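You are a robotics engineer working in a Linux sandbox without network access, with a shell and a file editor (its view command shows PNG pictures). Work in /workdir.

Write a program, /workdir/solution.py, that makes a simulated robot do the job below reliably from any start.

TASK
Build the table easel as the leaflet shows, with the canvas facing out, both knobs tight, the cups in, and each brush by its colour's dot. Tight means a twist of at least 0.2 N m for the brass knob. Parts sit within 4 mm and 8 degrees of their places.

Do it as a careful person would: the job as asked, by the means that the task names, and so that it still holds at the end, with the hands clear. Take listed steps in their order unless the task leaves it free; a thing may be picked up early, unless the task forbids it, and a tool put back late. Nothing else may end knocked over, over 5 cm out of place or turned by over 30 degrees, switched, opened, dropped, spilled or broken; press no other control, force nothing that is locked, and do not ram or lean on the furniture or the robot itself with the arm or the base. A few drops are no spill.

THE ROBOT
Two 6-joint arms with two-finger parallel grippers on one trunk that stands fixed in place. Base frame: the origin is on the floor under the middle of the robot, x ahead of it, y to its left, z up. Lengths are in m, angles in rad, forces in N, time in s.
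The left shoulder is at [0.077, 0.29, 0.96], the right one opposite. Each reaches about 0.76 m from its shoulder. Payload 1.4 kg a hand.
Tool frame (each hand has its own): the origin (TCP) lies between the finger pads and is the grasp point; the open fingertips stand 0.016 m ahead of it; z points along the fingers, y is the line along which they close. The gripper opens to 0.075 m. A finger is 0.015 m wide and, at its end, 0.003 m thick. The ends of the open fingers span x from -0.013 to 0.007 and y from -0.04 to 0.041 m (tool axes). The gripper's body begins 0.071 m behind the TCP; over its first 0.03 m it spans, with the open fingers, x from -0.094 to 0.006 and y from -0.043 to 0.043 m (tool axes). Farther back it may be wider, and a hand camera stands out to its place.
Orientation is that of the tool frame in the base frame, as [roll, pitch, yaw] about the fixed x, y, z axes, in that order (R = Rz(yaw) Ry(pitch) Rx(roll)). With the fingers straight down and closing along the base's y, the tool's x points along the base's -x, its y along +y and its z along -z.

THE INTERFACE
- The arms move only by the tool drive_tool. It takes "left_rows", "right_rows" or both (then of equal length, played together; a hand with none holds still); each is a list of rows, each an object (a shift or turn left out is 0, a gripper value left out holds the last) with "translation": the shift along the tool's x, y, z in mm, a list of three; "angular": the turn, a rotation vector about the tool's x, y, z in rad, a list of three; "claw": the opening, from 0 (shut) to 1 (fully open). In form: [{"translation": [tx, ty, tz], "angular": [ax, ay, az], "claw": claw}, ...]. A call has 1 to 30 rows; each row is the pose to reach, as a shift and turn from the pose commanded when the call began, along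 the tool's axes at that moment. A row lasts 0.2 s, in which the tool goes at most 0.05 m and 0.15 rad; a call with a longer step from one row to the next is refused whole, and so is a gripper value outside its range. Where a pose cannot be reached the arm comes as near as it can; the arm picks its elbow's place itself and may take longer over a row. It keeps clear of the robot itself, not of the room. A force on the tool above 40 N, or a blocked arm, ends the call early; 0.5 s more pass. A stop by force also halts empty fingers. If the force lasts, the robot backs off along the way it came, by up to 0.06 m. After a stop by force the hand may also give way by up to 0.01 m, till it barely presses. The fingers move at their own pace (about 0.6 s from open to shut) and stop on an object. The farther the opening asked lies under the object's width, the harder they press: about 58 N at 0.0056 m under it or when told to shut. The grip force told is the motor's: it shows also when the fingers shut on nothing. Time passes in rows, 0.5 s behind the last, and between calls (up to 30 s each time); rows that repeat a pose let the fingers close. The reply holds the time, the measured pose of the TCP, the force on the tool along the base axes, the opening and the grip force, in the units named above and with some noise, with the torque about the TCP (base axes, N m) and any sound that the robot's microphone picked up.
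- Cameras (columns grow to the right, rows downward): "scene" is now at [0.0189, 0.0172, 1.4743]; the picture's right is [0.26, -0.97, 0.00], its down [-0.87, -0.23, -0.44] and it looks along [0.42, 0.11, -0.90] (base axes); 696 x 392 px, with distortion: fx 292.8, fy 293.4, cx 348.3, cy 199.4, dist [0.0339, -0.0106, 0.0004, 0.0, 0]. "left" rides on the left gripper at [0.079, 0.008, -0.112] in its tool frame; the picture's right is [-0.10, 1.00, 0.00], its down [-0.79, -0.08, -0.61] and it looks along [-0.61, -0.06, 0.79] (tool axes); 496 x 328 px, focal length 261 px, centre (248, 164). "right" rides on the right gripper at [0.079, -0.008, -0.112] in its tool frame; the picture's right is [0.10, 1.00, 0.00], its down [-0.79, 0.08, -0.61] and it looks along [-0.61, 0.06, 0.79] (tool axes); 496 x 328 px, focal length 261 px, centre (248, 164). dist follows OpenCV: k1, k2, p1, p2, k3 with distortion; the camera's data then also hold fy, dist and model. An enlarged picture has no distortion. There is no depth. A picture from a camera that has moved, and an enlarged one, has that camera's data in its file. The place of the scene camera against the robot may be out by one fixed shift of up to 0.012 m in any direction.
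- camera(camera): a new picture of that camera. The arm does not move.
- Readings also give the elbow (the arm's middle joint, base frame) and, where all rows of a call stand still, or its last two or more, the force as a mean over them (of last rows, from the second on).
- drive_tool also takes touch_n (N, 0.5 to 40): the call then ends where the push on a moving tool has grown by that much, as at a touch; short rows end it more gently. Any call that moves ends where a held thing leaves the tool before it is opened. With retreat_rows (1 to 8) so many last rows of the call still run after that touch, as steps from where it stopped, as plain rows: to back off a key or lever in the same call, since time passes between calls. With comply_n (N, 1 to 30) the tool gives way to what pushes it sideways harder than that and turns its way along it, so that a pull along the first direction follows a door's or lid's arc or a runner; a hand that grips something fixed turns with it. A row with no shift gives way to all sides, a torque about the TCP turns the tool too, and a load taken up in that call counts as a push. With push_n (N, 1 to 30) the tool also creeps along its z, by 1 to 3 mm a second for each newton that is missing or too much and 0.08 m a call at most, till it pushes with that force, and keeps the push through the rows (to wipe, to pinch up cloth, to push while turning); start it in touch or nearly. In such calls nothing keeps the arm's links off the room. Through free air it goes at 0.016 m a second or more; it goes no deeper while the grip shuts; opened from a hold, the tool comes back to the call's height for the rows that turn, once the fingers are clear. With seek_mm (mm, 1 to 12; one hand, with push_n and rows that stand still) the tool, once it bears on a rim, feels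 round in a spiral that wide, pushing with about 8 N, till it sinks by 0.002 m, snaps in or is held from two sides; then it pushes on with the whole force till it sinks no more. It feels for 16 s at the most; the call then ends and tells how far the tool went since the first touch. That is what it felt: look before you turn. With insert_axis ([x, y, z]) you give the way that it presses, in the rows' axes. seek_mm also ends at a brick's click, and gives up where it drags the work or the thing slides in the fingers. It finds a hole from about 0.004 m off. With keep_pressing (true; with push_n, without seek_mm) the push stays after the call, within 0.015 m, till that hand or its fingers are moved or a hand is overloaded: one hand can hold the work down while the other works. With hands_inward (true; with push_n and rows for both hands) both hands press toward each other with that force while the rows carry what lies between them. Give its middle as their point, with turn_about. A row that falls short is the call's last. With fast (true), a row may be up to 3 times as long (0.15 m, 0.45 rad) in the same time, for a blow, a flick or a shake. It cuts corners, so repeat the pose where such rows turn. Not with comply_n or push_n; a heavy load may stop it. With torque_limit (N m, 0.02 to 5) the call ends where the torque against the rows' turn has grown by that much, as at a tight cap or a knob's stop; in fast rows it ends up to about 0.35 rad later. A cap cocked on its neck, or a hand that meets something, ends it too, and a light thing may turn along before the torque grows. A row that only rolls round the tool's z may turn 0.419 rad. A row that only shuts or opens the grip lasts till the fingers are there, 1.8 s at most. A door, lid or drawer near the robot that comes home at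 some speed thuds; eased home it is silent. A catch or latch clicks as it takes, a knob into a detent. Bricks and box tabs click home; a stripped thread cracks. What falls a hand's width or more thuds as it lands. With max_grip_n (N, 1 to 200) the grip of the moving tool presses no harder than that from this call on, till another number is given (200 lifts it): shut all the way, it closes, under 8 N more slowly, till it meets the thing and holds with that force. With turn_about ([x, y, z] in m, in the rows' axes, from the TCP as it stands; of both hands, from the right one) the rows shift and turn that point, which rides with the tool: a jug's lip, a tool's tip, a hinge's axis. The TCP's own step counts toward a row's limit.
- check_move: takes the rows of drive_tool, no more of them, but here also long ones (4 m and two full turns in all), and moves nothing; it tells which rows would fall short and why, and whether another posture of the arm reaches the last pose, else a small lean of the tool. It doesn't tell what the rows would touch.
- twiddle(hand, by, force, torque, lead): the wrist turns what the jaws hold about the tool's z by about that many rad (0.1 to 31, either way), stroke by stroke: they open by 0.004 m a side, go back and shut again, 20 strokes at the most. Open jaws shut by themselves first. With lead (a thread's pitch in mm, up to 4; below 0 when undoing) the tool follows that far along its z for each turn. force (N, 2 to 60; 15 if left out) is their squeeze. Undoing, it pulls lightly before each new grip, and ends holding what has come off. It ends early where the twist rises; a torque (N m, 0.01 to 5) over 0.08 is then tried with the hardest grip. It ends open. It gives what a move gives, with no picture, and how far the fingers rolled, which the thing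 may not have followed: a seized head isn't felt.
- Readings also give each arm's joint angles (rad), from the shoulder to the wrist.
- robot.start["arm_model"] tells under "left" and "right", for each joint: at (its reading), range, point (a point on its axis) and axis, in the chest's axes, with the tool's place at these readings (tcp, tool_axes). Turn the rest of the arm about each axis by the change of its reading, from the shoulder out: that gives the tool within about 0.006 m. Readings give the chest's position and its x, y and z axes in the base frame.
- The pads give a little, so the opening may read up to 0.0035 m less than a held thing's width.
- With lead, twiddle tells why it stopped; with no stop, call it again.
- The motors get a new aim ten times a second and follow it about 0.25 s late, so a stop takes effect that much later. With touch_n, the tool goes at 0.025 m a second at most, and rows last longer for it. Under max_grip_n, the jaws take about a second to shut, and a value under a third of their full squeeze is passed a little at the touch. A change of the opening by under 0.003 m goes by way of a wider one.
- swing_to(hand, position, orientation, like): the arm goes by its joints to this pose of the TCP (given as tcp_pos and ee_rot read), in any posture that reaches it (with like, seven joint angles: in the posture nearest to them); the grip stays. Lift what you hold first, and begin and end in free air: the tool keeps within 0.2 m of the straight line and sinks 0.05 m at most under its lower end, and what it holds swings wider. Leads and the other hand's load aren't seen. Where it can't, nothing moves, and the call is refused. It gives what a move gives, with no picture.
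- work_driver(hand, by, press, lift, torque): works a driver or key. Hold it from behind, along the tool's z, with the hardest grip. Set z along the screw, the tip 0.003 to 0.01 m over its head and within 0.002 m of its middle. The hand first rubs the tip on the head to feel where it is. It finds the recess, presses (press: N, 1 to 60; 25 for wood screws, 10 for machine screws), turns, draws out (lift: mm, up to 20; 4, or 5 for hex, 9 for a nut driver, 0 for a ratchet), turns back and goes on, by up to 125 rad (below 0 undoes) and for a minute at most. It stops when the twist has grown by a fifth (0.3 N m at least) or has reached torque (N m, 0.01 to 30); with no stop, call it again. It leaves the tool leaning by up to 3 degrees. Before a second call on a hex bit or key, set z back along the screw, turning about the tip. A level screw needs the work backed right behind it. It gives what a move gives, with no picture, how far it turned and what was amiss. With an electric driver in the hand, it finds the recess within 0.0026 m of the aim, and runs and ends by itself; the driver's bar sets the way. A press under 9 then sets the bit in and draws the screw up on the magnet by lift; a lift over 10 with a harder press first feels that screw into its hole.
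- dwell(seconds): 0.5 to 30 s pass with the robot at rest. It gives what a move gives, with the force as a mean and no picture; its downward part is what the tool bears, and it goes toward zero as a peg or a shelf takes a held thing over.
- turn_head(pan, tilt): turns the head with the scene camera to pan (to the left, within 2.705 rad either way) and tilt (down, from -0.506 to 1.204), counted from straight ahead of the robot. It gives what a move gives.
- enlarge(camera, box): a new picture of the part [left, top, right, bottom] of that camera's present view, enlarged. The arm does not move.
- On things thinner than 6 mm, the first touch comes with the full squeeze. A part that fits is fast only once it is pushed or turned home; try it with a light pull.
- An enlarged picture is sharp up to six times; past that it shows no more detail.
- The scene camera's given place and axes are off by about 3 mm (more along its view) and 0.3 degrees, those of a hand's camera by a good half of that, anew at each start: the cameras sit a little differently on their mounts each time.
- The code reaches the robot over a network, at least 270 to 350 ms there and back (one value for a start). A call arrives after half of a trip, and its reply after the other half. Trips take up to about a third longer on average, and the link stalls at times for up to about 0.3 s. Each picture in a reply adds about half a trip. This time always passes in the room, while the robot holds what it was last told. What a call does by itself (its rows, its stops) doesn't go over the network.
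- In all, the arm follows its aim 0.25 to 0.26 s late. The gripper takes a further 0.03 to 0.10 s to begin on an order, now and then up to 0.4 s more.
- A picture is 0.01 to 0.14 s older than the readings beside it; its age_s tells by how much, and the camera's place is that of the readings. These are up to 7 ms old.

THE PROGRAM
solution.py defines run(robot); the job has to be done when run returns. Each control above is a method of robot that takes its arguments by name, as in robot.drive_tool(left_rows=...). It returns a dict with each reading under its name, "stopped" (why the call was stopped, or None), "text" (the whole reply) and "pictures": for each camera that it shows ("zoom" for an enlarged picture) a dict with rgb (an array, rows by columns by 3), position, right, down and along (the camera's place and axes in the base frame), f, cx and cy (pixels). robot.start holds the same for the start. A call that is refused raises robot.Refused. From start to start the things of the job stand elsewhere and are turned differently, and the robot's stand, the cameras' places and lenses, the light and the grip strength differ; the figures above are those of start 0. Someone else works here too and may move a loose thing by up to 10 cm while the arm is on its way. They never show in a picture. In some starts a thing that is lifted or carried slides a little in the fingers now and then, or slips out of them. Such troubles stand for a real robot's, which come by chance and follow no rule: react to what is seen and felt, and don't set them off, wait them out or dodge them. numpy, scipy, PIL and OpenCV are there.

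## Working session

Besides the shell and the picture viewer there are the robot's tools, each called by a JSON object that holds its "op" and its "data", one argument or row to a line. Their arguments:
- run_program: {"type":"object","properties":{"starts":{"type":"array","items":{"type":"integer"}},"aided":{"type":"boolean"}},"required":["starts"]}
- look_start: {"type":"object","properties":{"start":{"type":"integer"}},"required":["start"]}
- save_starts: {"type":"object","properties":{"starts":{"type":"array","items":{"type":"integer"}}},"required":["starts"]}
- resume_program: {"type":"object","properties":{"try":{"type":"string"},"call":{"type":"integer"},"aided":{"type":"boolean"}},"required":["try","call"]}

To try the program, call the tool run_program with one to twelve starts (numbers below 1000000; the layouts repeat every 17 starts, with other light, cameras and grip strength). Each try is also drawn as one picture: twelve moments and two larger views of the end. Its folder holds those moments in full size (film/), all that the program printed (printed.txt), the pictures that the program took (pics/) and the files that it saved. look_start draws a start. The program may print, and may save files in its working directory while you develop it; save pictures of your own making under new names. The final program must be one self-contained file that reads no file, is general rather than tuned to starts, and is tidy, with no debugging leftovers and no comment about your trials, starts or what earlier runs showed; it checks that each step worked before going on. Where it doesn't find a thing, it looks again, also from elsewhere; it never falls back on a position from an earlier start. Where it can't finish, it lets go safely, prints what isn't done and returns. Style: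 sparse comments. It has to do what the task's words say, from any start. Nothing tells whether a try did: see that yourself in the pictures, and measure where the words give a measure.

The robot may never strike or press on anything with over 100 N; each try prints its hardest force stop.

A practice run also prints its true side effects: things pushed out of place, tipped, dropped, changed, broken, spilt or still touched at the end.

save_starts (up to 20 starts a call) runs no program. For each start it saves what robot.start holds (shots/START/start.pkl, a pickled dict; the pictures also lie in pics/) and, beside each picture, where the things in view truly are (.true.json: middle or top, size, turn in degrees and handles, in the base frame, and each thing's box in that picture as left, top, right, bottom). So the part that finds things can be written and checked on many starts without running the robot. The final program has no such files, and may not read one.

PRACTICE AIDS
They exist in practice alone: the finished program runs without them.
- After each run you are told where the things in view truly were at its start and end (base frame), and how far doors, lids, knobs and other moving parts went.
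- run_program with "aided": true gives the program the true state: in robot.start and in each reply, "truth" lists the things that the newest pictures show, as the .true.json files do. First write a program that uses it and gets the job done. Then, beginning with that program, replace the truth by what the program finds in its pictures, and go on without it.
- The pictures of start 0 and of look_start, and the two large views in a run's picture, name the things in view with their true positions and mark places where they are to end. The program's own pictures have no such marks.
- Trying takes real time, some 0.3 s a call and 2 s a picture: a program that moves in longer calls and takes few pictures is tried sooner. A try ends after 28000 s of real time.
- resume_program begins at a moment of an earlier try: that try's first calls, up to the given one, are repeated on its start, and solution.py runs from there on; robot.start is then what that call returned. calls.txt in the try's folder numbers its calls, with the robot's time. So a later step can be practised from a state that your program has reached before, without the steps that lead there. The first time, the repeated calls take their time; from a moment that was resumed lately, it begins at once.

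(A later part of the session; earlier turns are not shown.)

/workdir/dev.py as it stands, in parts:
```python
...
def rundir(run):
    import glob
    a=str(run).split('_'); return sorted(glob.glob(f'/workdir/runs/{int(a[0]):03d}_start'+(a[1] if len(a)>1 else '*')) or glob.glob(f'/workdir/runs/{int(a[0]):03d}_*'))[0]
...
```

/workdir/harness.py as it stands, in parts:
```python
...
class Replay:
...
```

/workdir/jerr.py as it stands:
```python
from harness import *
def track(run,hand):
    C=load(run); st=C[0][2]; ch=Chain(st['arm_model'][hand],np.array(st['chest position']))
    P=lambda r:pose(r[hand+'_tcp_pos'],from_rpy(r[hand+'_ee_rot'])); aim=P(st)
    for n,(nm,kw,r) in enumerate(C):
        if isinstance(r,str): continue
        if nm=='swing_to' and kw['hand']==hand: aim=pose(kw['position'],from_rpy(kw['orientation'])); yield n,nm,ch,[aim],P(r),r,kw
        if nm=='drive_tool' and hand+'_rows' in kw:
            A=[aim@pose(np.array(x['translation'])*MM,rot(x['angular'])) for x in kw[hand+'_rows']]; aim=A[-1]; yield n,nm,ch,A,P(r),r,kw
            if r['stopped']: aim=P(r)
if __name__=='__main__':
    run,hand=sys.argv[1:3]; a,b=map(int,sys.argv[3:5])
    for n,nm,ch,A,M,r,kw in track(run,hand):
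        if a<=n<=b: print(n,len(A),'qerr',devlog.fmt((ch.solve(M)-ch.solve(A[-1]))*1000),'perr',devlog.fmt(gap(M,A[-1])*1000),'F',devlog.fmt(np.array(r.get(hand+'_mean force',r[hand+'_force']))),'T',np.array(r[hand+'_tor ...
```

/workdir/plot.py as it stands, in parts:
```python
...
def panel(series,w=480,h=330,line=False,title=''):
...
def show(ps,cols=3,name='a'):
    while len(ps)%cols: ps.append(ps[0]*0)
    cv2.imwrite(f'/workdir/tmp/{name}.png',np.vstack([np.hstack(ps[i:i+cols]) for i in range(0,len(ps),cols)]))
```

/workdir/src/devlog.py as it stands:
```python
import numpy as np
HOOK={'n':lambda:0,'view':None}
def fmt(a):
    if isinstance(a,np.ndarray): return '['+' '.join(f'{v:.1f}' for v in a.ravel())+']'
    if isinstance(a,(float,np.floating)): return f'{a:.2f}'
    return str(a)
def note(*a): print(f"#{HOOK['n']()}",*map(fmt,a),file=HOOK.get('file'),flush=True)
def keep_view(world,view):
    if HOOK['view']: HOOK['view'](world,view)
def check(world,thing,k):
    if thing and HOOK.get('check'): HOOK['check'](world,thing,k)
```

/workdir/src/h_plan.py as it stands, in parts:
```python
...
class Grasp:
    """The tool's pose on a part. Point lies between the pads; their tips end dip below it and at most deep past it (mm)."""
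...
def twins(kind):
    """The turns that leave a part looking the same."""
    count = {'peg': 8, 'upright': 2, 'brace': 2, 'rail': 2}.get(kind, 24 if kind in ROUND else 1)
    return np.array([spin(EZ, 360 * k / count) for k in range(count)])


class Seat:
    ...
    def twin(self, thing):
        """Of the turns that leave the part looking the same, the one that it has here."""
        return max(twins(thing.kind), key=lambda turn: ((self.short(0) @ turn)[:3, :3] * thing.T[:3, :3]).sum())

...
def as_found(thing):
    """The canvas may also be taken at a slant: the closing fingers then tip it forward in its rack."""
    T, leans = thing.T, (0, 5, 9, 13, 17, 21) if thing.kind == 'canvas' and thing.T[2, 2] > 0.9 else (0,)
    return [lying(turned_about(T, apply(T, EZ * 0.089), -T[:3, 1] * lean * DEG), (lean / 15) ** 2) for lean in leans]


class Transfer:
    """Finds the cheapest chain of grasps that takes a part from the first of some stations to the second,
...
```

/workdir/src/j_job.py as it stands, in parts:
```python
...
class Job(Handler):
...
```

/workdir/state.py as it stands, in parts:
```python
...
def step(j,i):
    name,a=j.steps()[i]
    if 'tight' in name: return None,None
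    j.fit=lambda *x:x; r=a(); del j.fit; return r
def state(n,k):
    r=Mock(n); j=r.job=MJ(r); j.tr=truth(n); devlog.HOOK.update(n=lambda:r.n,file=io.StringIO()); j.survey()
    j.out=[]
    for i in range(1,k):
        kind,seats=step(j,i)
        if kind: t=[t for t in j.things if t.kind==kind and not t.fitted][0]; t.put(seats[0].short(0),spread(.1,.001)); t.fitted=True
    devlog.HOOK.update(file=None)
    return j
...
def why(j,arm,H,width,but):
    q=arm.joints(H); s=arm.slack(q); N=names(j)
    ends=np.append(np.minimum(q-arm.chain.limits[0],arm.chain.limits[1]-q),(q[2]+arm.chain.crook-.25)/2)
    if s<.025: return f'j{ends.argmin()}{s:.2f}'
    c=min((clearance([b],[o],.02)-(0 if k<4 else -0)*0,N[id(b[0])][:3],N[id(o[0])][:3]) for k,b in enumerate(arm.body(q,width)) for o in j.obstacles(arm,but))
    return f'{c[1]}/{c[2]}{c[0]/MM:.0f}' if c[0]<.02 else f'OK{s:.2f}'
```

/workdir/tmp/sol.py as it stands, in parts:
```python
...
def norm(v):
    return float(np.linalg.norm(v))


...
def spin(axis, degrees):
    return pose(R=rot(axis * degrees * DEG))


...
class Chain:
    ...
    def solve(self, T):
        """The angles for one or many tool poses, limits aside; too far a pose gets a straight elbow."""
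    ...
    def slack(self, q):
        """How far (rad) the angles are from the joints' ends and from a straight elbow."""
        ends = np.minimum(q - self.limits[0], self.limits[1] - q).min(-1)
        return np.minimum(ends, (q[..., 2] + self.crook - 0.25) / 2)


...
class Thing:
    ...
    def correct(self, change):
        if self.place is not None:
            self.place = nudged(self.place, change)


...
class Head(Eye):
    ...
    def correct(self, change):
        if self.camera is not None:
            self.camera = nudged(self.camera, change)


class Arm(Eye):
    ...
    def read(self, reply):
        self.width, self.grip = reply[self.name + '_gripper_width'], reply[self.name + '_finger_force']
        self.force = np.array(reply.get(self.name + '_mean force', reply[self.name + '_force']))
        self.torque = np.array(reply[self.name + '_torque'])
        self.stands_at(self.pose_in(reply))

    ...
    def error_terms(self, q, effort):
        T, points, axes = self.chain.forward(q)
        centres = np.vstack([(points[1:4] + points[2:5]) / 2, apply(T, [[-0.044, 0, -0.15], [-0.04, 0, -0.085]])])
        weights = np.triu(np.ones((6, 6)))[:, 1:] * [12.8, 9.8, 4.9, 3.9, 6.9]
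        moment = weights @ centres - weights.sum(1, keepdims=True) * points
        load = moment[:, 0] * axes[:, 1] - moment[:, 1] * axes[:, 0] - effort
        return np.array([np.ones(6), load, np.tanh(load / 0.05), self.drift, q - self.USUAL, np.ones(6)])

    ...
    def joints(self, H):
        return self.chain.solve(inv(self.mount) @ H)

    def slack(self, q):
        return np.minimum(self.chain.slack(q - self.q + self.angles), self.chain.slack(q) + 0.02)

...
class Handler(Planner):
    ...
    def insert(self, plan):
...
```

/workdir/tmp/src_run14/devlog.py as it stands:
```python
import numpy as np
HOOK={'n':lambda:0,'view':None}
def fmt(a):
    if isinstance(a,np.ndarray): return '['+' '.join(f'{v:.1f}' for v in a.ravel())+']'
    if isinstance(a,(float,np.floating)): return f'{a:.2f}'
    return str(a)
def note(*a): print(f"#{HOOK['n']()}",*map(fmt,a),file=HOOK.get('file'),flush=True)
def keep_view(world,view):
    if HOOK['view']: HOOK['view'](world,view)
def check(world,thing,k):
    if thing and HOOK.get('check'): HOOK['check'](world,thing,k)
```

```bash
cd /workdir; cat > tmp/fr.py <<'E'
import sys; sys.path.insert(0,'/workdir')
from jerr import *
import re
D=[]
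for run in ('17_1','17_2','17_5','17_9','14_0','14_9','16_0'):
    log=open(rundir(run)+'/log.txt').read()
    if run=='16_0': continue
    rub={int(m) for m in re.findall(r'#(\d+) +(?:rub|gripped|stroke)',log)}
    reach={int(m) for m in re.findall(r'#(\d+) +reach',log)}
    j=Job(Replay(run))
    for a in j.arms:
        prev=None; rec=[]
        for n,nm,ch,A,M,r,kw in track(run,a.name):
            qa=ch.solve(np.array(A)); qm=ch.solve(M)
            far=prev is not None and norm(prev[:3,3]-M[:3,3])>.03; prev=M
            free=(n in reach or far) and n not in rub and not r['stopped'] and len(kw)==1 or nm=='swing_to'
            if 'reach,' in r['text'] or r['stopped']: break
            rec.append((n,nm,qa,qm,free,a.error_terms(qm,0)[1]))
        D.append((run,a.name,rec)); print(run,a.name,len(rec),sum(x[4] for x in rec))
pickle.dump(D,open('tmp/fr.pkl','wb'))
E
python tmp/fr.py; cat plot.py; cat > tmp/fr2.py <<'E'
import sys; sys.path.insert(0,'/workdir')
from harness import *
D=pickle.load(open('tmp/fr.pkl','rb'))
for run,nm,rec in D:
    S=[];L=[];G=[]; s=np.zeros(6); last=None
    for n,k,qa,qm,free,load in rec:
        for q in qa:
            if last is not None: s=np.clip(s+(q-last)/.008,-1,1)
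            last=q
        if free and np.abs(qa[-1]-qm).max()<.03: S.append(s);L.append((qa[-1]-qm)*1000);G.append(load)
    S,L,G=map(np.array,(S,L,G)); out=''
    if len(S)<12: continue
    for i in range(6):
        X=np.c_[np.ones(len(S)),S[:,i]]
        if i==1: X=np.c_[X,S[:,i]*(np.abs(G[:,i])-10)]
        c=np.linalg.lstsq(X,L[:,i],rcond=None)[0]; out+=f' |{devlog.fmt(c)} {np.std(L[:,i]-X@c):.1f}'
    print(run,nm[0],len(S),out, G[:,1].min().round(1),G[:,1].max().round(1))
E
python tmp/fr2.py
```

```text
17_1 left 32 19
17_1 right 42 20
17_2 left 25 8
17_2 right 429 162
17_5 left 32 19
17_5 right 46 22
17_9 left 65 26
17_9 right 77 37
14_0 left 131 58
14_0 right 64 34
14_9 left 44 19
14_9 right 10 10
import cv2,numpy as np
COL=[(0,0,255),(255,0,0),(0,150,0),(0,150,255),(200,0,200),(150,150,0),(0,0,0)]
def panel(series,w=480,h=330,line=False,title=''):
    im=np.full((h,w,3),255,np.uint8); A=np.vstack([np.c_[x,y] for x,y in series]); lo,hi=A.min(0),A.max(0); pad=(hi-lo)*.05+1e-9; lo=lo-pad; hi=hi+pad
    f=lambda x,y:(int(40+(x-lo[0])/(hi[0]-lo[0])*(w-45)),int(h-20-(y-lo[1])/(hi[1]-lo[1])*(h-25)))
    for k in(0,1):
        s=10**np.floor(np.log10((hi[k]-lo[k])/2.5)); s*=1 if (hi[k]-lo[k])/s<8 else 2 if (hi[k]-lo[k])/s<16 else 5
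        for v in np.arange(np.ceil(lo[k]/s)*s,hi[k],s):
            a,b=(f(v,lo[1]),f(v,hi[1])) if k==0 else (f(lo[0],v),f(hi[0],v)); cv2.line(im,a,b,(215,215,215)); cv2.putText(im,f'{round(v,6):g}',(a[0]-10,h-5) if k==0 else (2,a[1]),0,.38,(0,0,0))
    for k,(x,y) in enumerate(series):
        P=[f(*p) for p in zip(x,y)]
        for p in P: cv2.circle(im,p,2,COL[k%7],-1)
        if line: cv2.polylines(im,[np.array(P)],False,COL[k%7])
    cv2.putText(im,title,(50,15),0,.5,(0,0,0)); return im
def show(ps,cols=3,name='a'):
    while len(ps)%cols: ps.append(ps[0]*0)
    cv2.imwrite(f'/workdir/tmp/{name}.png',np.vstack([np.hstack(ps[i:i+cols]) for i in range(0,len(ps),cols)]))
17_1 l 19  |[0.0 1.6] 2.3 |[-2.2 4.5 0.7] 4.7 |[-0.4 3.3] 7.9 |[-2.2 3.5] 5.5 |[1.2 2.2] 2.0 |[0.7 3.0] 3.2 2.9 10.5
17_1 r 20  |[-0.6 0.6] 3.4 |[-1.5 5.4 0.2] 3.9 |[-1.6 3.3] 3.7 |[-2.0 1.9] 7.6 |[-1.3 1.4] 5.1 |[-0.3 0.2] 3.7 2.9 10.2
17_2 r 130  |[-2.0 1.3] 2.9 |[0.9 6.4 0.7] 4.7 |[-9.4 3.2] 6.3 |[6.4 1.1] 5.8 |[-0.9 2.1] 3.8 |[-0.6 1.3] 2.8 4.0 12.7
17_5 l 19  |[-0.8 2.3] 2.0 |[-1.7 5.1 0.7] 2.8 |[-2.4 1.9] 5.2 |[0.2 1.6] 4.1 |[1.1 2.5] 2.9 |[1.3 2.5] 2.6 3.7 11.4
17_5 r 22  |[-0.6 1.4] 2.4 |[0.0 4.7 0.0] 4.2 |[-2.5 2.3] 5.0 |[-2.9 3.1] 5.4 |[-0.9 2.7] 3.9 |[0.1 1.2] 2.9 3.8 10.8
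17_9 l 26  |[0.4 2.5] 2.4 |[-2.3 7.6 0.8] 3.6 |[-0.6 1.7] 3.8 |[-2.8 4.0] 6.5 |[-0.5 4.0] 3.0 |[-0.4 2.4] 2.9 5.3 12.1
17_9 r 37  |[1.1 2.0] 2.4 |[0.0 6.6 0.3] 2.8 |[0.9 3.2] 3.3 |[-1.9 1.9] 4.5 |[-1.6 2.3] 3.5 |[-1.0 2.6] 3.7 4.0 12.2
14_0 l 58  |[0.6 2.3] 2.3 |[-0.9 5.8 0.5] 4.1 |[-1.8 1.2] 6.1 |[-2.5 3.0] 6.2 |[-0.9 2.5] 3.0 |[-1.5 1.7] 2.8 5.4 12.7
14_0 r 34  |[-0.2 1.9] 2.4 |[-0.0 2.6 -0.3] 5.0 |[1.9 1.8] 7.1 |[-4.0 2.5] 8.1 |[-0.0 3.1] 3.0 |[0.5 3.2] 3.6 5.0 13.0
14_9 l 19  |[-1.7 2.4] 2.6 |[-0.9 5.5 1.3] 5.3 |[-2.2 3.1] 5.1 |[1.4 2.5] 7.5 |[3.3 5.5] 5.3 |[1.0 1.4] 3.1 5.2 12.3
```

```bash
cd /workdir; cat > tmp/fr2.py <<'E'
import sys; sys.path.insert(0,'/workdir')
from harness import *
from plot import *
D=pickle.load(open('tmp/fr.pkl','rb')); ser=[[] for _ in range(6)]
for run,nm,rec in D:
    S=[];L=[];G=[]; s=np.zeros(6); last=None
    for n,k,qa,qm,free,load in rec:
        first=last
        for q in qa:
            if last is not None: s=np.clip(s+(q-last)/.008,-1,1)
            last=q
        if free and np.abs(qa[-1]-qm).max()<.03 and first is not None and np.abs(first-last).max()<.3: S.append(s);L.append((qa[-1]-qm)*1000);G.append(load)
    S,L,G=map(np.array,(S,L,G)); out=''
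    if len(S)<9: continue
    for i in range(6):
        X=np.c_[np.ones(len(S)),S[:,i]*(np.abs(G[:,i])/10 if i==1 else 1)]
        c=np.linalg.lstsq(X,L[:,i],rcond=None)[0]; out+=f' |{devlog.fmt(c)} {np.std(L[:,i]-X@c):.1f}'
        ser[i].append((X[:,1]+(i!=1)*np.random.normal(size=len(X))*.03,L[:,i]))
    print(run,nm[0],len(S),out, G[:,1].min().round(1),G[:,1].max().round(1))
show([panel(s,title=f'j{i+1}') for i,s in enumerate(ser)])
E
python tmp/fr2.py
```

```text
17_1 r 11  |[0.3 1.1] 1.0 |[-2.4 5.5] 2.5 |[-1.0 2.2] 2.4 |[-3.1 -1.5] 6.4 |[-3.5 2.2] 2.5 |[-2.2 1.4] 2.6 5.1 10.2
17_2 r 90  |[-2.4 1.3] 2.5 |[1.4 5.7] 4.5 |[-9.8 2.2] 6.3 |[6.4 1.0] 6.3 |[-0.6 2.1] 3.6 |[-0.3 1.1] 2.5 5.1 12.7
17_5 r 13  |[-1.4 0.0] 2.1 |[-0.4 7.2] 3.0 |[-3.6 1.0] 2.8 |[-3.1 3.6] 5.6 |[0.5 1.1] 4.2 |[0.7 0.6] 1.6 5.8 10.8
17_9 l 15  |[0.2 1.7] 1.6 |[-2.4 6.7] 3.4 |[-1.2 0.9] 3.7 |[-2.6 4.1] 5.2 |[0.1 3.9] 2.7 |[0.3 2.0] 2.0 5.4 12.1
17_9 r 25  |[1.2 2.1] 1.5 |[0.1 6.5] 2.8 |[2.0 3.0] 2.5 |[-3.2 1.5] 3.9 |[-2.8 2.3] 3.0 |[-1.7 2.0] 3.4 5.6 12.2
14_0 l 35  |[0.1 2.2] 1.9 |[-1.2 5.8] 3.3 |[-1.7 -0.0] 5.9 |[-2.9 4.2] 5.3 |[-0.2 3.5] 2.4 |[-1.3 1.0] 2.4 7.3 12.7
14_0 r 21  |[-0.5 1.5] 1.5 |[-1.8 3.3] 4.8 |[3.5 3.0] 6.7 |[-6.0 1.6] 8.3 |[-0.9 3.2] 2.6 |[0.9 1.4] 2.5 5.6 13.0
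14_9 l 10  |[-2.3 1.9] 0.8 |[0.4 5.0] 3.2 |[-2.5 5.7] 3.4 |[0.8 4.6] 7.1 |[4.2 3.4] 1.4 |[1.9 1.3] 1.5 5.4 12.3
```

View /workdir/tmp/a.png

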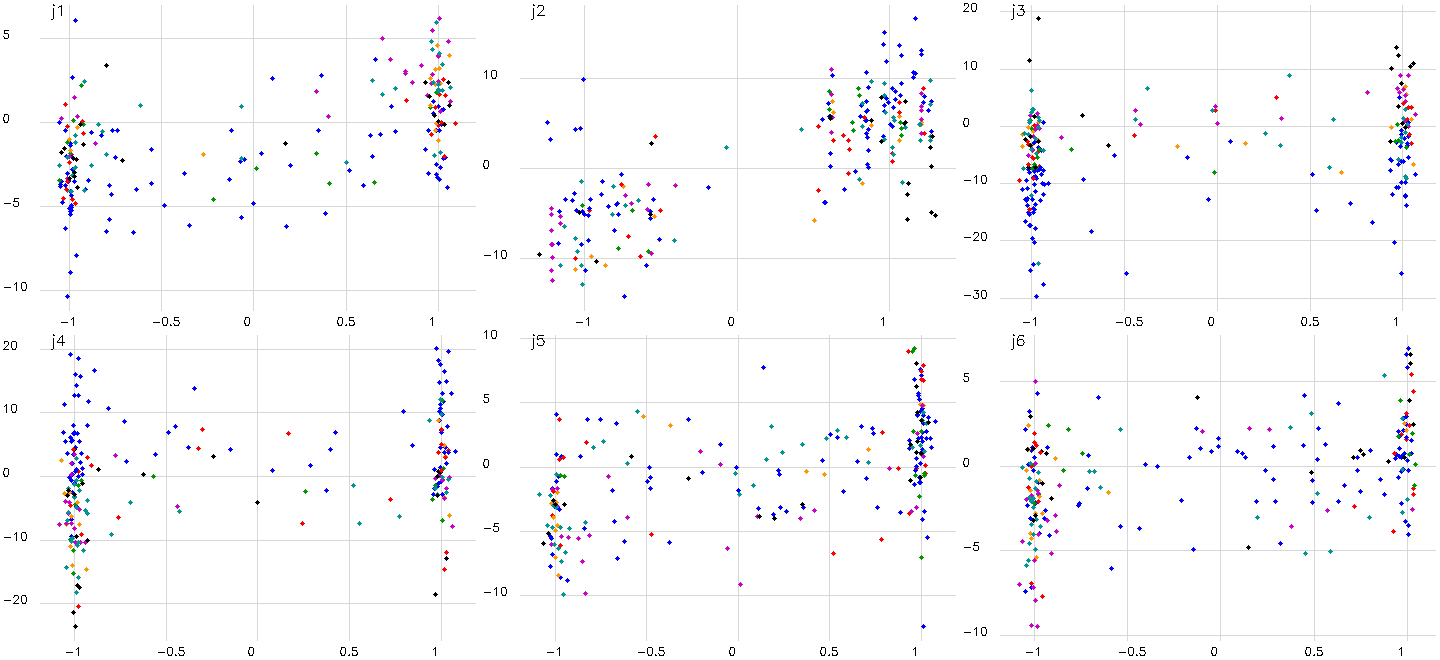

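```bash
cd /workdir; grep -n -E "STEP|PLAN|SETBACK|travel OFF|stopped|RESULT|SWEEP|FINAL" runs/017_start2/log.txt | cut -c1-130 ; grep stroke runs/017_start2/log.txt | cut -c1-120 | sed -n '1,3p;14,26p;38,60p'
```

```text
44:#36 STEP 0 board within reach real 93 cpu 17
68:#60 stopped stopped in row 20 (left hand): the arm was blocked; the commanded pose is now the measured one
69:#62 SETBACK board within reach stopped in row 20 (left hand): the arm was blocked; the commanded pose is now the measured one
99:#93 STEP 1 left upright real 449 cpu 18
104:#94 PLAN right 1.44 [-1.7 0.0 131.0] z [8.7 0.0 -5.0] jaws 36.00 seat 0.00 
183:#148 RESULT upright [0.6 1.9 -0.9 0.7 -11.8 13.1]
184:#148 STEP 2 right upright real 640 cpu 25
190:#150 PLAN right 1.41 [-1.7 0.0 131.0] z [8.7 0.0 -5.0] jaws 36.00 seat 0.00 
259:#197 RESULT upright [-0.1 -0.4 0.9 -2.1 3.6 16.6]
260:#197 STEP 3 brace real 831 cpu 31
265:#198 SETBACK brace no grasp serves
270:#199 SETBACK brace no grasp serves
275:#200 SETBACK brace no grasp serves
280:#201 PLAN left 4.64 [-2.7 4.9 18.5] z [1.9 -4.2 -8.9] jaws 49.56 seat 1.00 
342:#244 RESULT brace [-0.9 1.0 0.2 -0.6 0.8 1.3]
343:#244 STEP 4 left peg real 1100 cpu 75
348:#245 PLAN right 2.36 [-8.4 0.0 -22.0] z [7.6 4.6 -4.5] jaws 30.00 seat 0.00 
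397:#276 RESULT peg [0.9 -1.0 -1.7 38.4 -14.6 17.6]
398:#276 STEP 5 right peg real 1202 cpu 79
403:#277 PLAN right 2.19 [-9.2 0.0 -21.2] z [7.0 5.1 -5.0] jaws 30.00 seat 0.00 
450:#305 RESULT peg [0.7 -0.2 -1.6 22.4 -48.6 -10.7]
451:#305 STEP 6 ledge real 1317 cpu 83
456:#306 PLAN left 3.01 [-8.3 -8.1 16.8] z [1.7 -5.7 -8.0] jaws 61.10 seat 0.53 
512:#340 RESULT ledge [-0.7 -0.0 -2.0 -4.3 -19.6 0.6]
513:#340 STEP 7 canvas real 1492 cpu 88
518:#341 PLAN right 4.37 [-0.0 8.7 90.5] z [0.2 6.4 -7.7] jaws 28.90 seat 0.30 
562:#370 RESULT canvas [1.4 2.1 -0.8 0.5 5.4 7.6]
563:#370 STEP 8 clamp real 1613 cpu 92
585:#380 PLAN left 2.52 [-9.5 9.1 17.8] z [0.1 -0.9 -10.0] jaws 54.15 seat 0.40 STAGE
608:#397 RESULT clamp [-18.2 2.8 -0.9 0.5 5.7 -0.6]
614:#398 PLAN left 2.45 [-7.1 34.9 17.2] z [0.0 -4.2 -9.1] jaws 61.80 seat 0.53 
658:#429 RESULT clamp [0.6 -0.7 0.9 -2.3 58.6 -3.3]
659:#429 STEP 9 top rail real 1869 cpu 119
672:#438 PLAN left 1.71 [-1.8 9.7 15.3] z [1.1 -7.7 -6.3] jaws 44.98 seat 0.00 
751:#493 RESULT rail [-0.5 -0.8 -0.4 -3.1 4.5 -5.5]
752:#493 STEP 10 left knob real 2222 cpu 131
758:#494 PLAN right 1.28 [-9.1 0.0 17.2] z [5.5 5.4 -6.4] jaws 41.80 seat 0.00 
769:#505 SETBACK left knob the grasp missed
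778:#511 PLAN right 1.22 [-9.1 0.0 17.2] z [5.5 5.4 -6.4] jaws 41.80 seat 0.00 
818:#541 RESULT knob [-0.1 -0.4 0.3 17.4 -8.1 4.5]
819:#541 STEP 11 left knob tight real 2384 cpu 137
823:#542 SWEEP left [7.7 0.0 -6.4] -91 35
880:#630 stopped stopped in row 19 (left hand): the held thing left the tool; the commanded pose is now the measured one
885:#635 stopped stopped in row 12 (left hand): the held thing left the tool; the commanded pose is now the measured one
890:#641 stopped stopped in row 9 (left hand): the held thing left the tool; the commanded pose is now the measured one
910:#665 stopped stopped in row 9 (left hand): the held thing left the tool; the commanded pose is now the measured one
927:#686 STEP 12 right knob real 3540 cpu 142
931:#687 PLAN right 2.75 [-6.6 0.0 18.9] z [5.0 3.1 -8.1] jaws 41.80 seat 0.00 
967:#712 RESULT knob [-0.4 -0.2 -0.1 1.6 8.8 13.8]
968:#712 STEP 13 right knob tight real 3648 cpu 146
972:#713 SWEEP right [7.1 0.0 -7.1] -28 84
1058:#825 STEP 14 left cup real 4441 cpu 149
1062:#826 PLAN right 1.09 [-4.5 0.0 37.4] z [5.5 1.5 -8.2] jaws 46.00 seat 0.00 
1110:#856 RESULT cup [1.0 0.5 -3.9 2.2 -16.4 12.8]
1111:#856 STEP 15 right cup real 4546 cpu 154
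1115:#857 PLAN right 1.11 [-4.5 0.0 37.4] z [5.6 1.4 -8.2] jaws 46.00 seat 0.00 
1153:#882 RESULT cup [0.6 0.1 -3.8 -1.5 -6.5 16.7]
1154:#882 STEP 16 red brush real 4647 cpu 158
1158:#883 PLAN right 2.17 [-1.3 0.0 61.5] z [4.6 4.5 -7.7] jaws 24.00 seat 0.00 
1239:#939 SETBACK red brush it does not go in
1243:#940 PLAN left 1.65 [-1.0 0.0 53.7] z [4.3 -2.5 -8.7] jaws 30.00 seat 0.00 
1306:#986 SETBACK red brush it does not go in
1310:#987 PLAN left 1.66 [-1.0 0.0 53.7] z [4.3 -2.5 -8.7] jaws 30.00 seat 0.00 
1372:#1033 SETBACK red brush it does not go in
1376:#1034 PLAN left 1.70 [-1.0 0.0 53.7] z [4.3 -2.5 -8.7] jaws 30.00 seat 0.00 
1399:#1052 RESULT red [-0.8 0.5 1.4 4.4 20.7 17.4]
1400:#1052 STEP 17 yellow brush real 5660 cpu 177
1404:#1053 PLAN right 2.06 [-1.3 0.0 53.5] z [1.7 6.2 -7.7] jaws 30.00 seat 0.00 
1487:#1111 SETBACK yellow brush it does not go in
1491:#1112 STEP 18 green brush real 6129 cpu 184
1495:#1113 PLAN right 1.77 [-1.3 0.0 53.5] z [5.6 3.2 -7.7] jaws 30.00 seat 0.00 
1539:#1142 RESULT green [0.1 -0.0 2.1 4.0 -6.0 31.8]
1540:#1142 STEP 19 blue brush real 6268 cpu 188
1544:#1143 PLAN right 1.79 [-1.3 0.0 53.5] z [3.3 5.5 -7.7] jaws 30.00 seat 0.00 
1629:#1202 SETBACK blue brush it does not go in
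1634:#1203 PLAN right 1.82 [-1.3 0.0 53.5] z [3.2 5.5 -7.7] jaws 30.00 seat 0.00 
1663:#1225 RESULT blue [-0.2 0.3 2.1 -9.6 4.5 3.4]
1667:#1229 FINAL easel upright[-36.0 -69.0 119.0]1 ledge peg[-41.0 -69.0 58.0]94 easel upright[-37.0 71.0 119.0]1 ledge peg[-43.0 
#553  stroke 0 True now -91 twist 0.07 T [0.6 -1.0 0.7] w 24.50 30.50 height 5.84
#557  stroke 1 True now -91 twist 0.06 T [1.7 -0.3 0.6] w 25.10 32.20 height 5.49
#561  stroke 2 True now -91 twist 0.07 T [1.2 -0.1 0.7] w 25.10 31.60 height 5.14
#611  stroke 13 True now -91 twist 0.08 T [0.8 -1.1 0.8] w 24.90 32.80 height 1.46
#615  stroke 14 True now -91 twist 0.03 T [0.2 -0.9 0.3] w 25.30 28.80 height 1.11
#620  stroke 15 True now -91 twist 0.06 T [0.5 -0.9 0.6] w 25.10 32.30 height 0.53
#624  stroke 16 True now -91 twist 0.05 T [-0.2 -1.0 0.5] w 24.90 32.50 height 0.18
#630  stroke 17 True now -77 twist -0.04 T [0.3 0.3 -0.4] w 0.00 42.00 height -0.00
#635  stroke 18 True now -21 twist 0.01 T [0.5 -0.8 0.1] w 0.00 4.50 height 0.08
#641  stroke 19 True now 7 twist -0.03 T [1.3 1.0 -0.3] w 0.00 15.00 height 0.00
#648  stroke 20 False now 35 twist 0.00 T [-0.3 -0.6 0.3] w 0.00 26.60 height 0.00
#656  stroke 21 False now 35 twist 0.00 T [0.2 0.0 0.1] w 0.90 0.10 height -0.74
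#665  stroke 22 True now 0 twist -0.03 T [-1.4 -0.8 -0.3] w 0.00 15.00 height -1.44
#670  stroke 23 True now -91 twist 0.28 T [0.7 -0.2 2.8] w 24.90 31.30 height -1.44
#677  stroke 24 True now -91 twist 0.31 T [0.2 -0.4 3.1] w 24.90 35.00 height 0.17
#682  stroke 25 True now -91 twist 0.35 T [-0.1 -0.3 3.5] w 24.90 42.40 height 0.50
#770  stroke 11 True now -28 twist 0.02 T [-1.3 0.2 0.2] w 24.90 31.80 height 1.97
#775  stroke 12 True now -28 twist 0.01 T [-0.8 -0.5 0.1] w 24.90 31.30 height 1.81
#779  stroke 13 True now -28 twist 0.06 T [-1.3 -0.7 0.6] w 24.50 32.40 height 1.50
#784  stroke 14 True now -28 twist 0.04 T [-1.5 -0.1 0.4] w 24.70 31.60 height 1.19
#789  stroke 15 True now -28 twist 0.03 T [-1.6 -0.3 0.3] w 24.90 32.10 height 0.86
#793  stroke 16 True now -28 twist 0.06 T [-1.9 0.2 0.6] w 24.30 31.00 height 0.55
#797  stroke 17 True now -28 twist 0.02 T [-1.5 0.3 0.2] w 24.50 31.50 height 0.24
#802  stroke 18 True now -28 twist 0.07 T [-1.3 -0.1 0.7] w 25.10 32.00 height 0.11
#806  stroke 19 True now -28 twist 0.25 T [-0.8 1.0 2.5] w 24.90 32.00 height -0.00
#811  stroke 20 True now -28 twist 0.19 T [0.3 0.5 1.9] w 24.90 31.60 height -0.18
#816  stroke 21 True now -28 twist 0.35 T [-0.2 0.6 3.5] w 24.90 42.80 height -0.06
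#821  stroke 22 True now -28 twist 0.36 T [-0.4 0.0 3.6] w 24.70 40.50 height -0.11
```

```bash
cd /workdir; sed -n '44,103p;758,778p' runs/017_start2/log.txt | grep -v -E "  orient|reach" | sed 's/ lag \[.*//' | cut -c1-150; cat mock.py state.py
```

```text
#36 distance 565.60
#39   follow base l335:0.98/-0.0 col 0.97 x2 0.28 [-0.3 0.4 -0.0 0.0 1.3 0.5]
#41   follow base l356:0.97/-0.0 col 0.97 x2 0.18 [0.1 -0.1 0.1 0.1 0.6 0.3]
#44 gripped 43.90 44.00 55.40 [-2.2 1.6 0.8]
#45   rub 37.88 2.00 left 40.87 [0.0 -1.9 1.8 -5.5 -5.9 0.6] F [10.8 -4.7 0.9]
#46   rub 34.86 3.00 left 38.72 [0.0 -0.8 2.4 -7.5 -12.4 0.4] F [8.8 -2.3 1.6]
#47   rub 30.41 3.00 left 38.36 [0.0 -1.1 3.1 -13.6 -21.8 -0.7] F [6.3 -0.5 0.9]
#48   rub 33.66 4.00 left 38.53 [0.0 -1.4 2.0 -10.9 -7.9 -0.4] F [7.3 -2.1 1.3]
#49   rub 34.53 5.00 left 37.62 [0.0 -1.1 1.7 -12.9 -7.4 0.1] F [9.5 -3.0 2.0]
#50   rub 31.80 6.00 left 37.84 [0.0 -1.9 2.7 -14.6 -10.0 -0.7] F [10.9 -1.7 1.5]
#51   rub 33.84 7.00 left 37.47 [0.0 -1.3 2.0 -10.9 -6.6 0.3] F [10.8 -2.2 2.0]
#52   rub 32.73 8.00 left 36.40 [0.0 -1.4 2.1 -15.6 -8.2 -0.6] F [10.8 -1.0 1.8]
#53   rub 30.27 9.00 left 36.77 [0.0 -1.9 3.1 -16.1 -12.5 -1.8] F [12.5 -0.8 1.3]
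#54   rub 32.77 10.00 left 36.58 [0.0 -1.8 2.4 -12.9 -5.1 -1.3] F [12.9 -1.1 1.6]
#55   rub 32.21 11.00 left 36.35 [0.0 -2.2 2.3 -14.4 -4.1 -1.7] F [12.9 0.7 0.9]
#56   rub 31.90 12.00 left 36.05 [0.0 -2.2 2.6 -13.5 -4.9 -2.5] F [15.2 -1.0 1.4]
#57   rub 31.44 13.00 left 35.74 [0.0 -2.5 3.0 -13.1 -3.7 -2.2] F [17.4 -0.9 2.1]
#58   rub 31.13 14.00 left 34.86 [0.0 -2.0 2.9 -14.5 -5.5 -2.1] F [17.9 -3.4 2.2]
#59   rub 29.09 15.00 left 32.61 [0.0 -2.1 2.7 -17.7 -2.1 -2.1] F [18.5 -0.6 1.3]
#60 stopped stopped in row 20 (left hand): the arm was blocked; the commanded pose is now the measured one
#62 distance 558.19
#64   follow base l346:0.98/-0.0 col 0.97 x2 0.82 [-1.2 -0.1 0.1 0.1 -0.8 1.7]
#66   follow base l338:0.98/-0.0 col 0.97 x2 0.23 [0.1 0.0 0.1 -0.0 0.9 -0.5]
#68   follow base l340:0.98/-0.0 col 0.97 x2 0.40 [-0.2 -0.1 0.2 0.4 -0.8 0.2]
#74 gripped 43.90 44.00 55.00 [1.5 -1.2 0.2]
#75   rub 31.91 2.00 left 33.10 [0.0 -0.1 -1.7 -6.9 18.2 -4.5] F [4.6 -1.5 0.6]
#76   rub 23.47 2.00 left 32.29 [0.0 -0.1 0.6 -14.8 -0.8 -2.5] F [6.2 -0.6 -1.2]
#77   rub 26.69 3.00 left 31.86 [-0.0 0.0 -0.8 -11.3 12.3 -2.4] F [6.7 -1.8 -0.8]
#78   rub 26.98 4.00 left 31.08 [-0.0 0.6 -1.7 -10.0 16.6 -1.4] F [-0.3 2.1 1.5]
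#79   rub 25.51 5.00 left 30.45 [-0.0 0.6 -1.1 -10.5 12.3 -1.6] F [9.0 -1.3 0.2]
#80   rub 25.19 6.00 left 29.79 [-0.0 0.7 -1.3 -10.4 14.6 -2.0] F [8.5 -1.1 0.9]
#81   rub 24.47 7.00 left 28.69 [-0.0 0.9 -0.6 -12.9 12.6 -2.8] F [11.0 -2.3 0.5]
#82   rub 22.49 8.00 left 27.47 [-0.0 1.0 -1.2 -13.6 10.9 -3.8] F [2.6 5.9 -0.9]
#83   rub 21.02 9.00 left 26.93 [-0.0 1.2 -0.6 -17.5 8.5 -2.4] F [12.6 -1.9 0.0]
#84   rub 21.87 10.00 left 26.68 [-0.0 0.9 -0.4 -14.4 10.3 -2.9] F [13.7 -0.6 0.5]
#85   rub 22.19 11.00 left 26.53 [-0.0 1.0 -0.3 -12.5 13.9 -4.0] F [18.1 -6.2 -0.1]
#86   rub 22.23 12.00 left 25.66 [-0.0 1.4 -1.0 -11.0 15.5 -2.2] F [15.7 -0.7 1.1]
#87   rub 19.90 13.00 left 23.17 [-0.0 1.8 -1.1 -12.4 16.9 -4.0] F [16.0 -0.8 -0.2]
#88   rub 14.20 13.00 left 18.99 [-0.0 1.7 -0.9 -17.8 17.6 -2.1] F [16.5 -1.3 -0.6]
#89   rub 6.64 13.00 left 7.06 [-0.0 1.7 -2.3 -14.1 30.0 2.7] F [14.1 0.0 0.4]
#90   rub -3.00 13.00 left 0.00 [-0.0 1.7 -1.9 -23.2 25.9 4.2] F [17.8 -1.3 0.0]
#91   rub 0.00 0.00 left 7.43 [0.0 -0.1 -0.3 -31.9 9.2 6.8] F [0.8 -0.6 0.2]
#93 STEP 1 left upright real 449 cpu 18
#94   follow base s218:0.94/-0.3 col 0.98 x2 0.65 [-0.0 0.5 -0.0 0.0 0.0 1.2]
#94 follow FAILED knob s31:0.55/0.3 col 0.92 x2 1.04 [0.0 0.0 0.0 0.0 0.0 0.0]
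#494 PLAN right 1.28 [-9.1 0.0 17.2] z [5.5 5.4 -6.4] jaws 41.80 seat 0.00 
#494   route 32
#496   route 4
#498   follow knob r44:0.55/-0.5 col 0.79 x2 30.19 [0.2 10.0 4.9 22.6 30.1 0.0]
#500   follow knob r46:0.63/-1.1 col 0.79 x2 3.00 [1.9 1.4 -0.0 1.1 14.5 0.1]
#500   follow knob r16:0.86/0.1 col 0.75 x2 1.18 [0.6 -0.7 -1.8 9.4 6.4 3.5]
#503 gripped 0.00 25.80 39.10 [-0.6 0.6 0.4]
#505 SETBACK left knob the grasp missed
#506   follow base s266:0.94/-0.6 col 0.98 x2 0.09 [0.1 0.0 0.0 0.0 0.0 0.1]
#506   follow cup s42:0.79/-0.2 col 0.98 x2 0.00 [0.0 -0.0 -0.1 0.1 0.1 -0.0]
#511   follow knob s67:0.89/0.2 col 0.98 x2 0.01 [-0.1 0.2 0.3 1.2 -1.9 -0.0]
#511 PLAN right 1.22 [-9.1 0.0 17.2] z [5.5 5.4 -6.4] jaws 41.80 seat 0.00 
"""kinematic dry run without pictures: python mock.py layouts..."""
from harness import *
import traceback,io
WEIGHTS.update({k:0 for k in SHAPES})
class Mock:
    Refused=type('Refused',(Exception,),{})
    def __init__(s,n):
        s.start=pickle.load(open(f'/workdir/shots/{n}/start.pkl','rb')); s.n=0; s.t=0; s.pics=0; s.r={k:v for k,v in s.start.items() if k!='pictures'}; s.r['stopped']=None
        s.c={h:pose(s.r[h+'_tcp_pos'],from_rpy(s.r[h+'_ee_rot'])) for h in('left','right')}
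    def rep(s):
        s.n+=1; s.t+=.9
        for h,T in s.c.items(): s.r[h+'_tcp_pos']=T[:3,3].copy(); s.r[h+'_ee_rot']=to_rpy(T[:3,:3])
        return dict(s.r)
    def swing_to(s,hand,position,orientation): s.c[hand]=pose(position,from_rpy(orientation)); return s.rep()
    def turn_head(s,**k): return s.rep()
    dwell=turn_head
    def drive_tool(s,**kw):
        for a in s.job.arms:
            h=a.name; rows=kw.get(h+'_rows')
            if not rows: continue
            C=s.c[h]; s.t+=.2*len(rows); assert len(rows)<=30
            for r in rows:
                T=C@pose(np.array(r['translation'])*MM,rot(r['angular'])); d=gap(T,s.c[h]); s.c[h]=T
                assert norm(d[:3])<=.05 and norm(d[3:])<=.15,d
                if a.chain.slack(a.chain.solve(T))<-0.02: note('MOCK unreachable',a.chain.slack(a.chain.solve(T)))
                if 'claw' in r: s.r[h+'_gripper_width']=r['claw']*.075 or s.w; s.r[h+'_finger_force']=0 if r['claw'] else 44
        return s.rep()
    def camera(s,camera,box=None):
        s.n+=1; s.t+=.5; s.pics+=1; p=dict(s.start['pictures'][camera]); p['dist']=None
        for a in s.job.arms:
            if a.name==camera: T=s.c[camera]@a.lens; p.update(position=T[:3,3],right=T[:3,0],down=T[:3,1],along=T[:3,2])
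        return {'pictures':{camera:p,'zoom':p}}
    enlarge=camera
def truth(n):
    import json,glob
    out=[]
    for f in glob.glob(f'/workdir/shots/{n}/pics/*.true.json'):
        out+=[t for t in json.load(open(f))['things'] if not any(t['name']==u['name'] and norm(np.subtract(t['centre'],u['centre']))<.003 for u in out)]
    return out
class MJ(Job):
    def find_kit(s,v):
        b=[t for t in s.tr if t['name']=='bottom brace'][0]['centre']; s.kit=pose([b[0]+.03,b[1]-.19,.749]); s.base.put(s.kit,spread(.1,.001)); return True
    def orient(s,*a,**k): return True
    def keep_up(s): s.head.picture(); return []
    def read_dots(s): return dict(zip(BRUSH_COLOURS,BRUSH_HOLES))
    def follow(s,t,*a,**k):
        p=getattr(s,'last',None)
        if p and t is p.thing and not t.arm and not t.fitted and norm(t.T[:3,3]-p.seat.short(0)[:3,3])<.02: t.place=p.seat.short(0)@p.twin
        s.belief.cov*=0
        return True
    def seize(s,p): s.robot.w=p.grasp.width; s.last=None; r=Job.seize(s,p); s.last=p; s.out.append(f"{p.thing.kind[:3]}:{p.arm.name[0]}{p.cost:.1f}{'' if p.seat.forces else '>'}"); return r
    def rub(s,p,m,*a,**k): return Job.rub(s,p,np.maximum(m,1),*a[:1])
    def widest_sweep(s,k): r=Job.widest_sweep(s,k); s.robot.w=.025; s.knob=k; s.out.append(f'turn:{r[0].name[0]}{r[2][0]}..{r[2][-1]}/{angle(r[1][:3,2],-EZ)/DEG:.0f}'); s.robot.r[r[0].name+'_torque']=[0,0,.33]; return r
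    def find(s,thing,views,hints=()):
        for t in s.tr:
            k=KIND.get(t['name'],t['name'].split()[0])
            if k==thing.kind:
                s.tr.remove(t); R=(spin(EZ,t['yaw']+90)@spin(EY,t['tilt']))[:3,:3]; X=thing.shape.points@R.T
                T=pose(np.array(t['centre'])-(X.min(0)+X.max(0))/2,R); break
        else: T=s.kit@at_mm(-120,-395,0)
        thing.put(T,spread(.1,.001)); return True
def dry(n,verbose=False):
    r=Mock(n); j=r.job=MJ(r); j.tr=truth(n); f=io.StringIO(); devlog.HOOK.update(n=lambda:r.n,file=f); j.survey(); out=j.out=[]
    for name,action in j.steps():
        t0=time.time()
        try:
            for _ in range(4):
                if action(): break
            else: raise Setback('loop')
            if time.time()-t0>12: out.append(f'({time.time()-t0:.0f}s)')
        except Setback as e:
            out.append(f'{name}:FAIL {e}({time.time()-t0:.0f}s)')
            if verbose: traceback.print_exc()
            break
    else: j.withdraw()
    print(n,j.kit[:2,3],*out,f'calls {r.n} pics {r.pics} t {r.t:.0f}')
    L=[l for l in f.getvalue().splitlines() if ('route' in l and int(l.split()[-1])>120) or any(k in l for k in('MOCK','NO WAY','OFF')+(('PLAN','route') if verbose else ()))]
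    if L: print('\n'.join(L[:60 if verbose else 4]))
if __name__=='__main__':
    for n in sys.argv[1:]: dry(int(n),len(sys.argv)==2)
"""mock job with the first k steps done"""
from mock import *
def step(j,i):
    name,a=j.steps()[i]
    if 'tight' in name: return None,None
    j.fit=lambda *x:x; r=a(); del j.fit; return r
def state(n,k):
    r=Mock(n); j=r.job=MJ(r); j.tr=truth(n); devlog.HOOK.update(n=lambda:r.n,file=io.StringIO()); j.survey()
    j.out=[]
    for i in range(1,k):
        kind,seats=step(j,i)
        if kind: t=[t for t in j.things if t.kind==kind and not t.fitted][0]; t.put(seats[0].short(0),spread(.1,.001)); t.fitted=True
    devlog.HOOK.update(file=None)
    return j
def names(j):
    d={id(s):k for k,s in SHAPES.items()}
    import d_models as m
    for k in 'TABLE LEAFLET MAT TRUNK PALM WRIST FOREARM'.split(): d[id(getattr(m,k))]=k
    for s in PROPS: d[id(s)]='prop'
    for s in RACKS: d[id(s)]='rack'
    for s in FINGERS.values(): d[id(s)]='finger'
    for s in CAMERAS.values(): d[id(s)]='cam'
    return d
def why(j,arm,H,width,but):
    q=arm.joints(H); s=arm.slack(q); N=names(j)
    ends=np.append(np.minimum(q-arm.chain.limits[0],arm.chain.limits[1]-q),(q[2]+arm.chain.crook-.25)/2)
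    if s<.025: return f'j{ends.argmin()}{s:.2f}'
    c=min((clearance([b],[o],.02)-(0 if k<4 else -0)*0,N[id(b[0])][:3],N[id(o[0])][:3]) for k,b in enumerate(arm.body(q,width)) for o in j.obstacles(arm,but))
    return f'{c[1]}/{c[2]}{c[0]/MM:.0f}' if c[0]<.02 else f'OK{s:.2f}'
```

```bash
cd /workdir; cp -r src tmp/src_run17
python jerr.py 17_2 left 57 60 | cut -c1-150; cat > tmp/a.py <<'E'
import sys; sys.path.insert(0,'/workdir')
from state import *
j=state(2,3); kind,seats=step(j,3); t=[t for t in j.things if t.kind==kind][0]
for d in (20,30,36,42,48):
    for a in j.arms: a.errors[6,0]=d*MM; a.correct(np.zeros(48))
    tr=Transfer(j,t,[as_found(t),seats]); p=tr.leg(0,1)
    if not p: print(d,None); continue
    q=p.arm.joints(p.seat.way()@p.twin@p.grasp.G)
    print(d,p.arm.name,round(p.cost,2),'grasp',round(p.grasp.cost,2),p.grasp.G[:3,3]/MM,p.grasp.G[:3,2],'seat',p.seat.cost,'slack',p.arm.slack(q).round(2),'j4',q[:4,3])
E
python tmp/a.py
```

```text
57 19 qerr [57.1 -25.9 -68.3 -274.9 146.8 -73.6] perr [108.9 -17.5 15.6 -124.5 -399.3 -15.1] F [17.4 -0.9 2.1] T [ 0.03  0.09 -0.11] 
58 19 qerr [60.9 -34.3 -60.0 -306.9 158.9 -78.5] perr [116.5 -19.1 14.9 -137.5 -432.8 -18.2] F [17.9 -3.4 2.2] T [ 0.22  0.28 -0.02] 
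59 20 qerr [66.2 -36.2 -64.5 -327.1 167.0 -84.3] perr [123.9 -20.9 14.0 -151.4 -459.5 -20.9] F [18.5 -0.6 1.3] T [ 0.1   0.13 -0.13] 
60 20 qerr [69.7 -39.4 -62.4 -344.6 180.5 -82.1] perr [129.6 -21.2 15.1 -152.4 -481.3 -14.2] F [2.0 0.1 0.7] T [-0.2   0.29  0.16] stopped in row 20 (
20 None
30 None
36 None
42 left 5.15 grasp 0.45 [-2.6924 13.8161 18.5669] [ 0.1954 -0.342  -0.9192] seat 1.0 slack [0.19 0.24 0.28 0.12 0.03 0.04 0.11 0.15 0.19 0.22 0.25 0.27 0.29 0.3  0.31] j4 [-0.5589 -0.6377 -0.7089 -0.4407]
48 left 4.34 grasp 0.45 [-2.6924 13.8161 18.5669] [ 0.1954 -0.342  -0.9192] seat 1.0 slack [0.22 0.26 0.3  0.15 0.08 0.09 0.14 0.18 0.22 0.25 0.27 0.29 0.31 0.32 0.34] j4 [-0.5787 -0.655  -0.7246 -0.4709]
```

```bash
cd /workdir; cat > tmp/a.py <<'E'
import sys; sys.path.insert(0,'/workdir')
from state import *
j=state(2,3); kind,seats=step(j,3); t=[t for t in j.things if t.kind==kind][0]
for a in j.arms: a.errors[6,0]=20*MM; a.correct(np.zeros(48))
a=j.arms[0]
def g(lean,tilt,y,shallow=0):
    frame=spin(EY,-lean); width=frame[:3,0]@[31.8,0,11.8]
    return Grasp(np.array([15.9,y,11.8])-frame[:3,0]*width/2+frame[:3,2]*shallow,-90,tilt,width,0,6.5,frame)
for lean in (12,16,20,24):
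  for tilt,y in ((15,10),(20,10),(20,0),(25,0),(25,-15),(30,-15),(35,-30)):
    G=g(lean,tilt,y); W=seats[2].way()
    print(lean,tilt,y,[why(j,a,W[k]@G.G,G.width+.005,t) for k in (0,3,4,5,8,11,-1)],'pick',[why(j,a,t.T@tw@G.G,G.width+.008,t) for tw in twins('brace')])
E
python tmp/a.py | tr -d "'"
```

```text
12 15 10 [j6-0.13, j6-0.13, j6-0.13, j6-0.13, j6-0.13, fin/upr-4, fin/upr-4] pick [fin/MAT7, j5-0.99]
12 20 10 [OK0.07, j6-0.13, j6-0.13, j6-0.13, fin/upr9, fin/upr3, fin/upr3] pick [fin/MAT7, j5-1.01]
12 20 0 [j60.02, j6-0.13, j6-0.13, j6-0.13, j6-0.02, fin/upr-6, fin/upr-6] pick [fin/MAT7, j5-1.01]
12 25 0 [OK0.13, j60.02, j6-0.13, j6-0.13, fin/upr8, fin/upr2, fin/upr2] pick [fin/MAT7, j5-1.04]
12 25 -15 [OK0.07, j6-0.13, j6-0.13, j6-0.13, fin/upr-2, fin/upr-7, fin/upr-7] pick [fin/MAT7, j5-1.03]
12 30 -15 [OK0.16, OK0.07, j6-0.13, j6-0.06, fin/upr5, fin/upr-4, fin/upr-4] pick [fin/MAT7, j5-1.06]
12 35 -30 [OK0.18, OK0.11, j60.01, OK0.03, fin/upr2, fin/upr-8, fin/upr-8] pick [fin/pro6, j5-1.08]
16 15 10 [OK0.11, j6-0.01, j6-0.13, j6-0.13, fin/upr3, fin/upr-4, fin/upr-4] pick [fin/MAT5, j5-1.03]
16 20 10 [OK0.19, OK0.11, j60.01, j60.02, fin/upr9, fin/upr3, fin/upr3] pick [WRI/upr2, j5-1.06]
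16 20 0 [OK0.16, OK0.07, j6-0.13, j6-0.06, fin/upr1, fin/upr-6, fin/upr-6] pick [fin/MAT5, j5-1.06]
16 25 0 [OK0.23, OK0.16, OK0.08, OK0.09, fin/upr8, fin/upr2, fin/upr2] pick [WRI/upr3, j5-1.07]
16 25 -15 [OK0.19, OK0.11, j6-0.00, j60.02, fin/upr-3, PAL/upr-7, fin/upr-7] pick [fin/MAT5, j5-1.08]
16 30 -15 [OK0.25, OK0.19, OK0.12, OK0.13, fin/upr6, fin/upr-4, fin/upr-4] pick [fin/MAT5, j5-1.05]
16 35 -30 [OK0.27, OK0.21, OK0.15, OK0.16, fin/upr3, fin/upr-7, fin/upr-7] pick [fin/MAT5, j5-1.02]
20 15 10 [OK0.22, OK0.14, OK0.06, OK0.07, fin/upr3, fin/upr-4, fin/upr-4] pick [WRI/upr-5, j5-1.07]
20 20 10 [OK0.28, OK0.22, OK0.15, OK0.16, fin/upr10, fin/upr3, fin/upr3] pick [WRI/upr-11, j5-1.05]
20 20 0 [OK0.25, OK0.19, OK0.12, OK0.13, fin/upr1, fin/upr-5, fin/upr-5] pick [WRI/upr-7, j5-1.06]
20 25 0 [OK0.31, OK0.25, OK0.19, OK0.20, fin/upr9, fin/upr2, fin/upr2] pick [WRI/upr-9, j5-1.02]
20 25 -15 [OK0.27, OK0.21, OK0.15, OK0.16, fin/upr-3, fin/upr-8, fin/upr-8] pick [WRI/upr-6, j5-1.02]
20 30 -15 [OK0.32, OK0.27, OK0.22, OK0.23, fin/upr6, fin/upr-4, fin/upr-4] pick [WRI/upr-6, j5-0.99]
20 35 -30 [OK0.33, OK0.29, OK0.24, OK0.25, fin/upr3, fin/upr-8, fin/upr-7] pick [WRI/upr-3, j5-0.96]
24 15 10 [OK0.30, OK0.24, OK0.18, OK0.19, fin/upr3, fin/upr-4, fin/upr-4] pick [WRI/upr-17, j5-1.05]
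24 20 10 [OK0.35, OK0.30, OK0.25, OK0.25, fin/upr10, fin/upr3, fin/upr3] pick [WRI/upr-20, j5-1.01]
24 20 0 [OK0.32, OK0.27, OK0.22, OK0.23, fin/upr1, fin/upr-7, fin/upr-7] pick [WRI/upr-19, j5-1.01]
24 25 0 [OK0.37, OK0.32, OK0.28, OK0.28, fin/upr10, fin/upr2, fin/upr2] pick [WRI/upr-20, j5-0.97]
24 25 -15 [OK0.34, OK0.29, OK0.24, OK0.25, fin/upr-1, fin/upr-7, fin/upr-7] pick [WRI/upr-18, j5-0.97]
24 30 -15 [OK0.38, OK0.34, OK0.30, OK0.30, fin/upr7, fin/upr-3, fin/upr-3] pick [WRI/upr-18, j5-0.93]
24 35 -30 [OK0.39, OK0.35, OK0.31, OK0.32, fin/upr4, fin/upr-5, fin/upr-6] pick [WRI/upr-15, j5-0.90]
```

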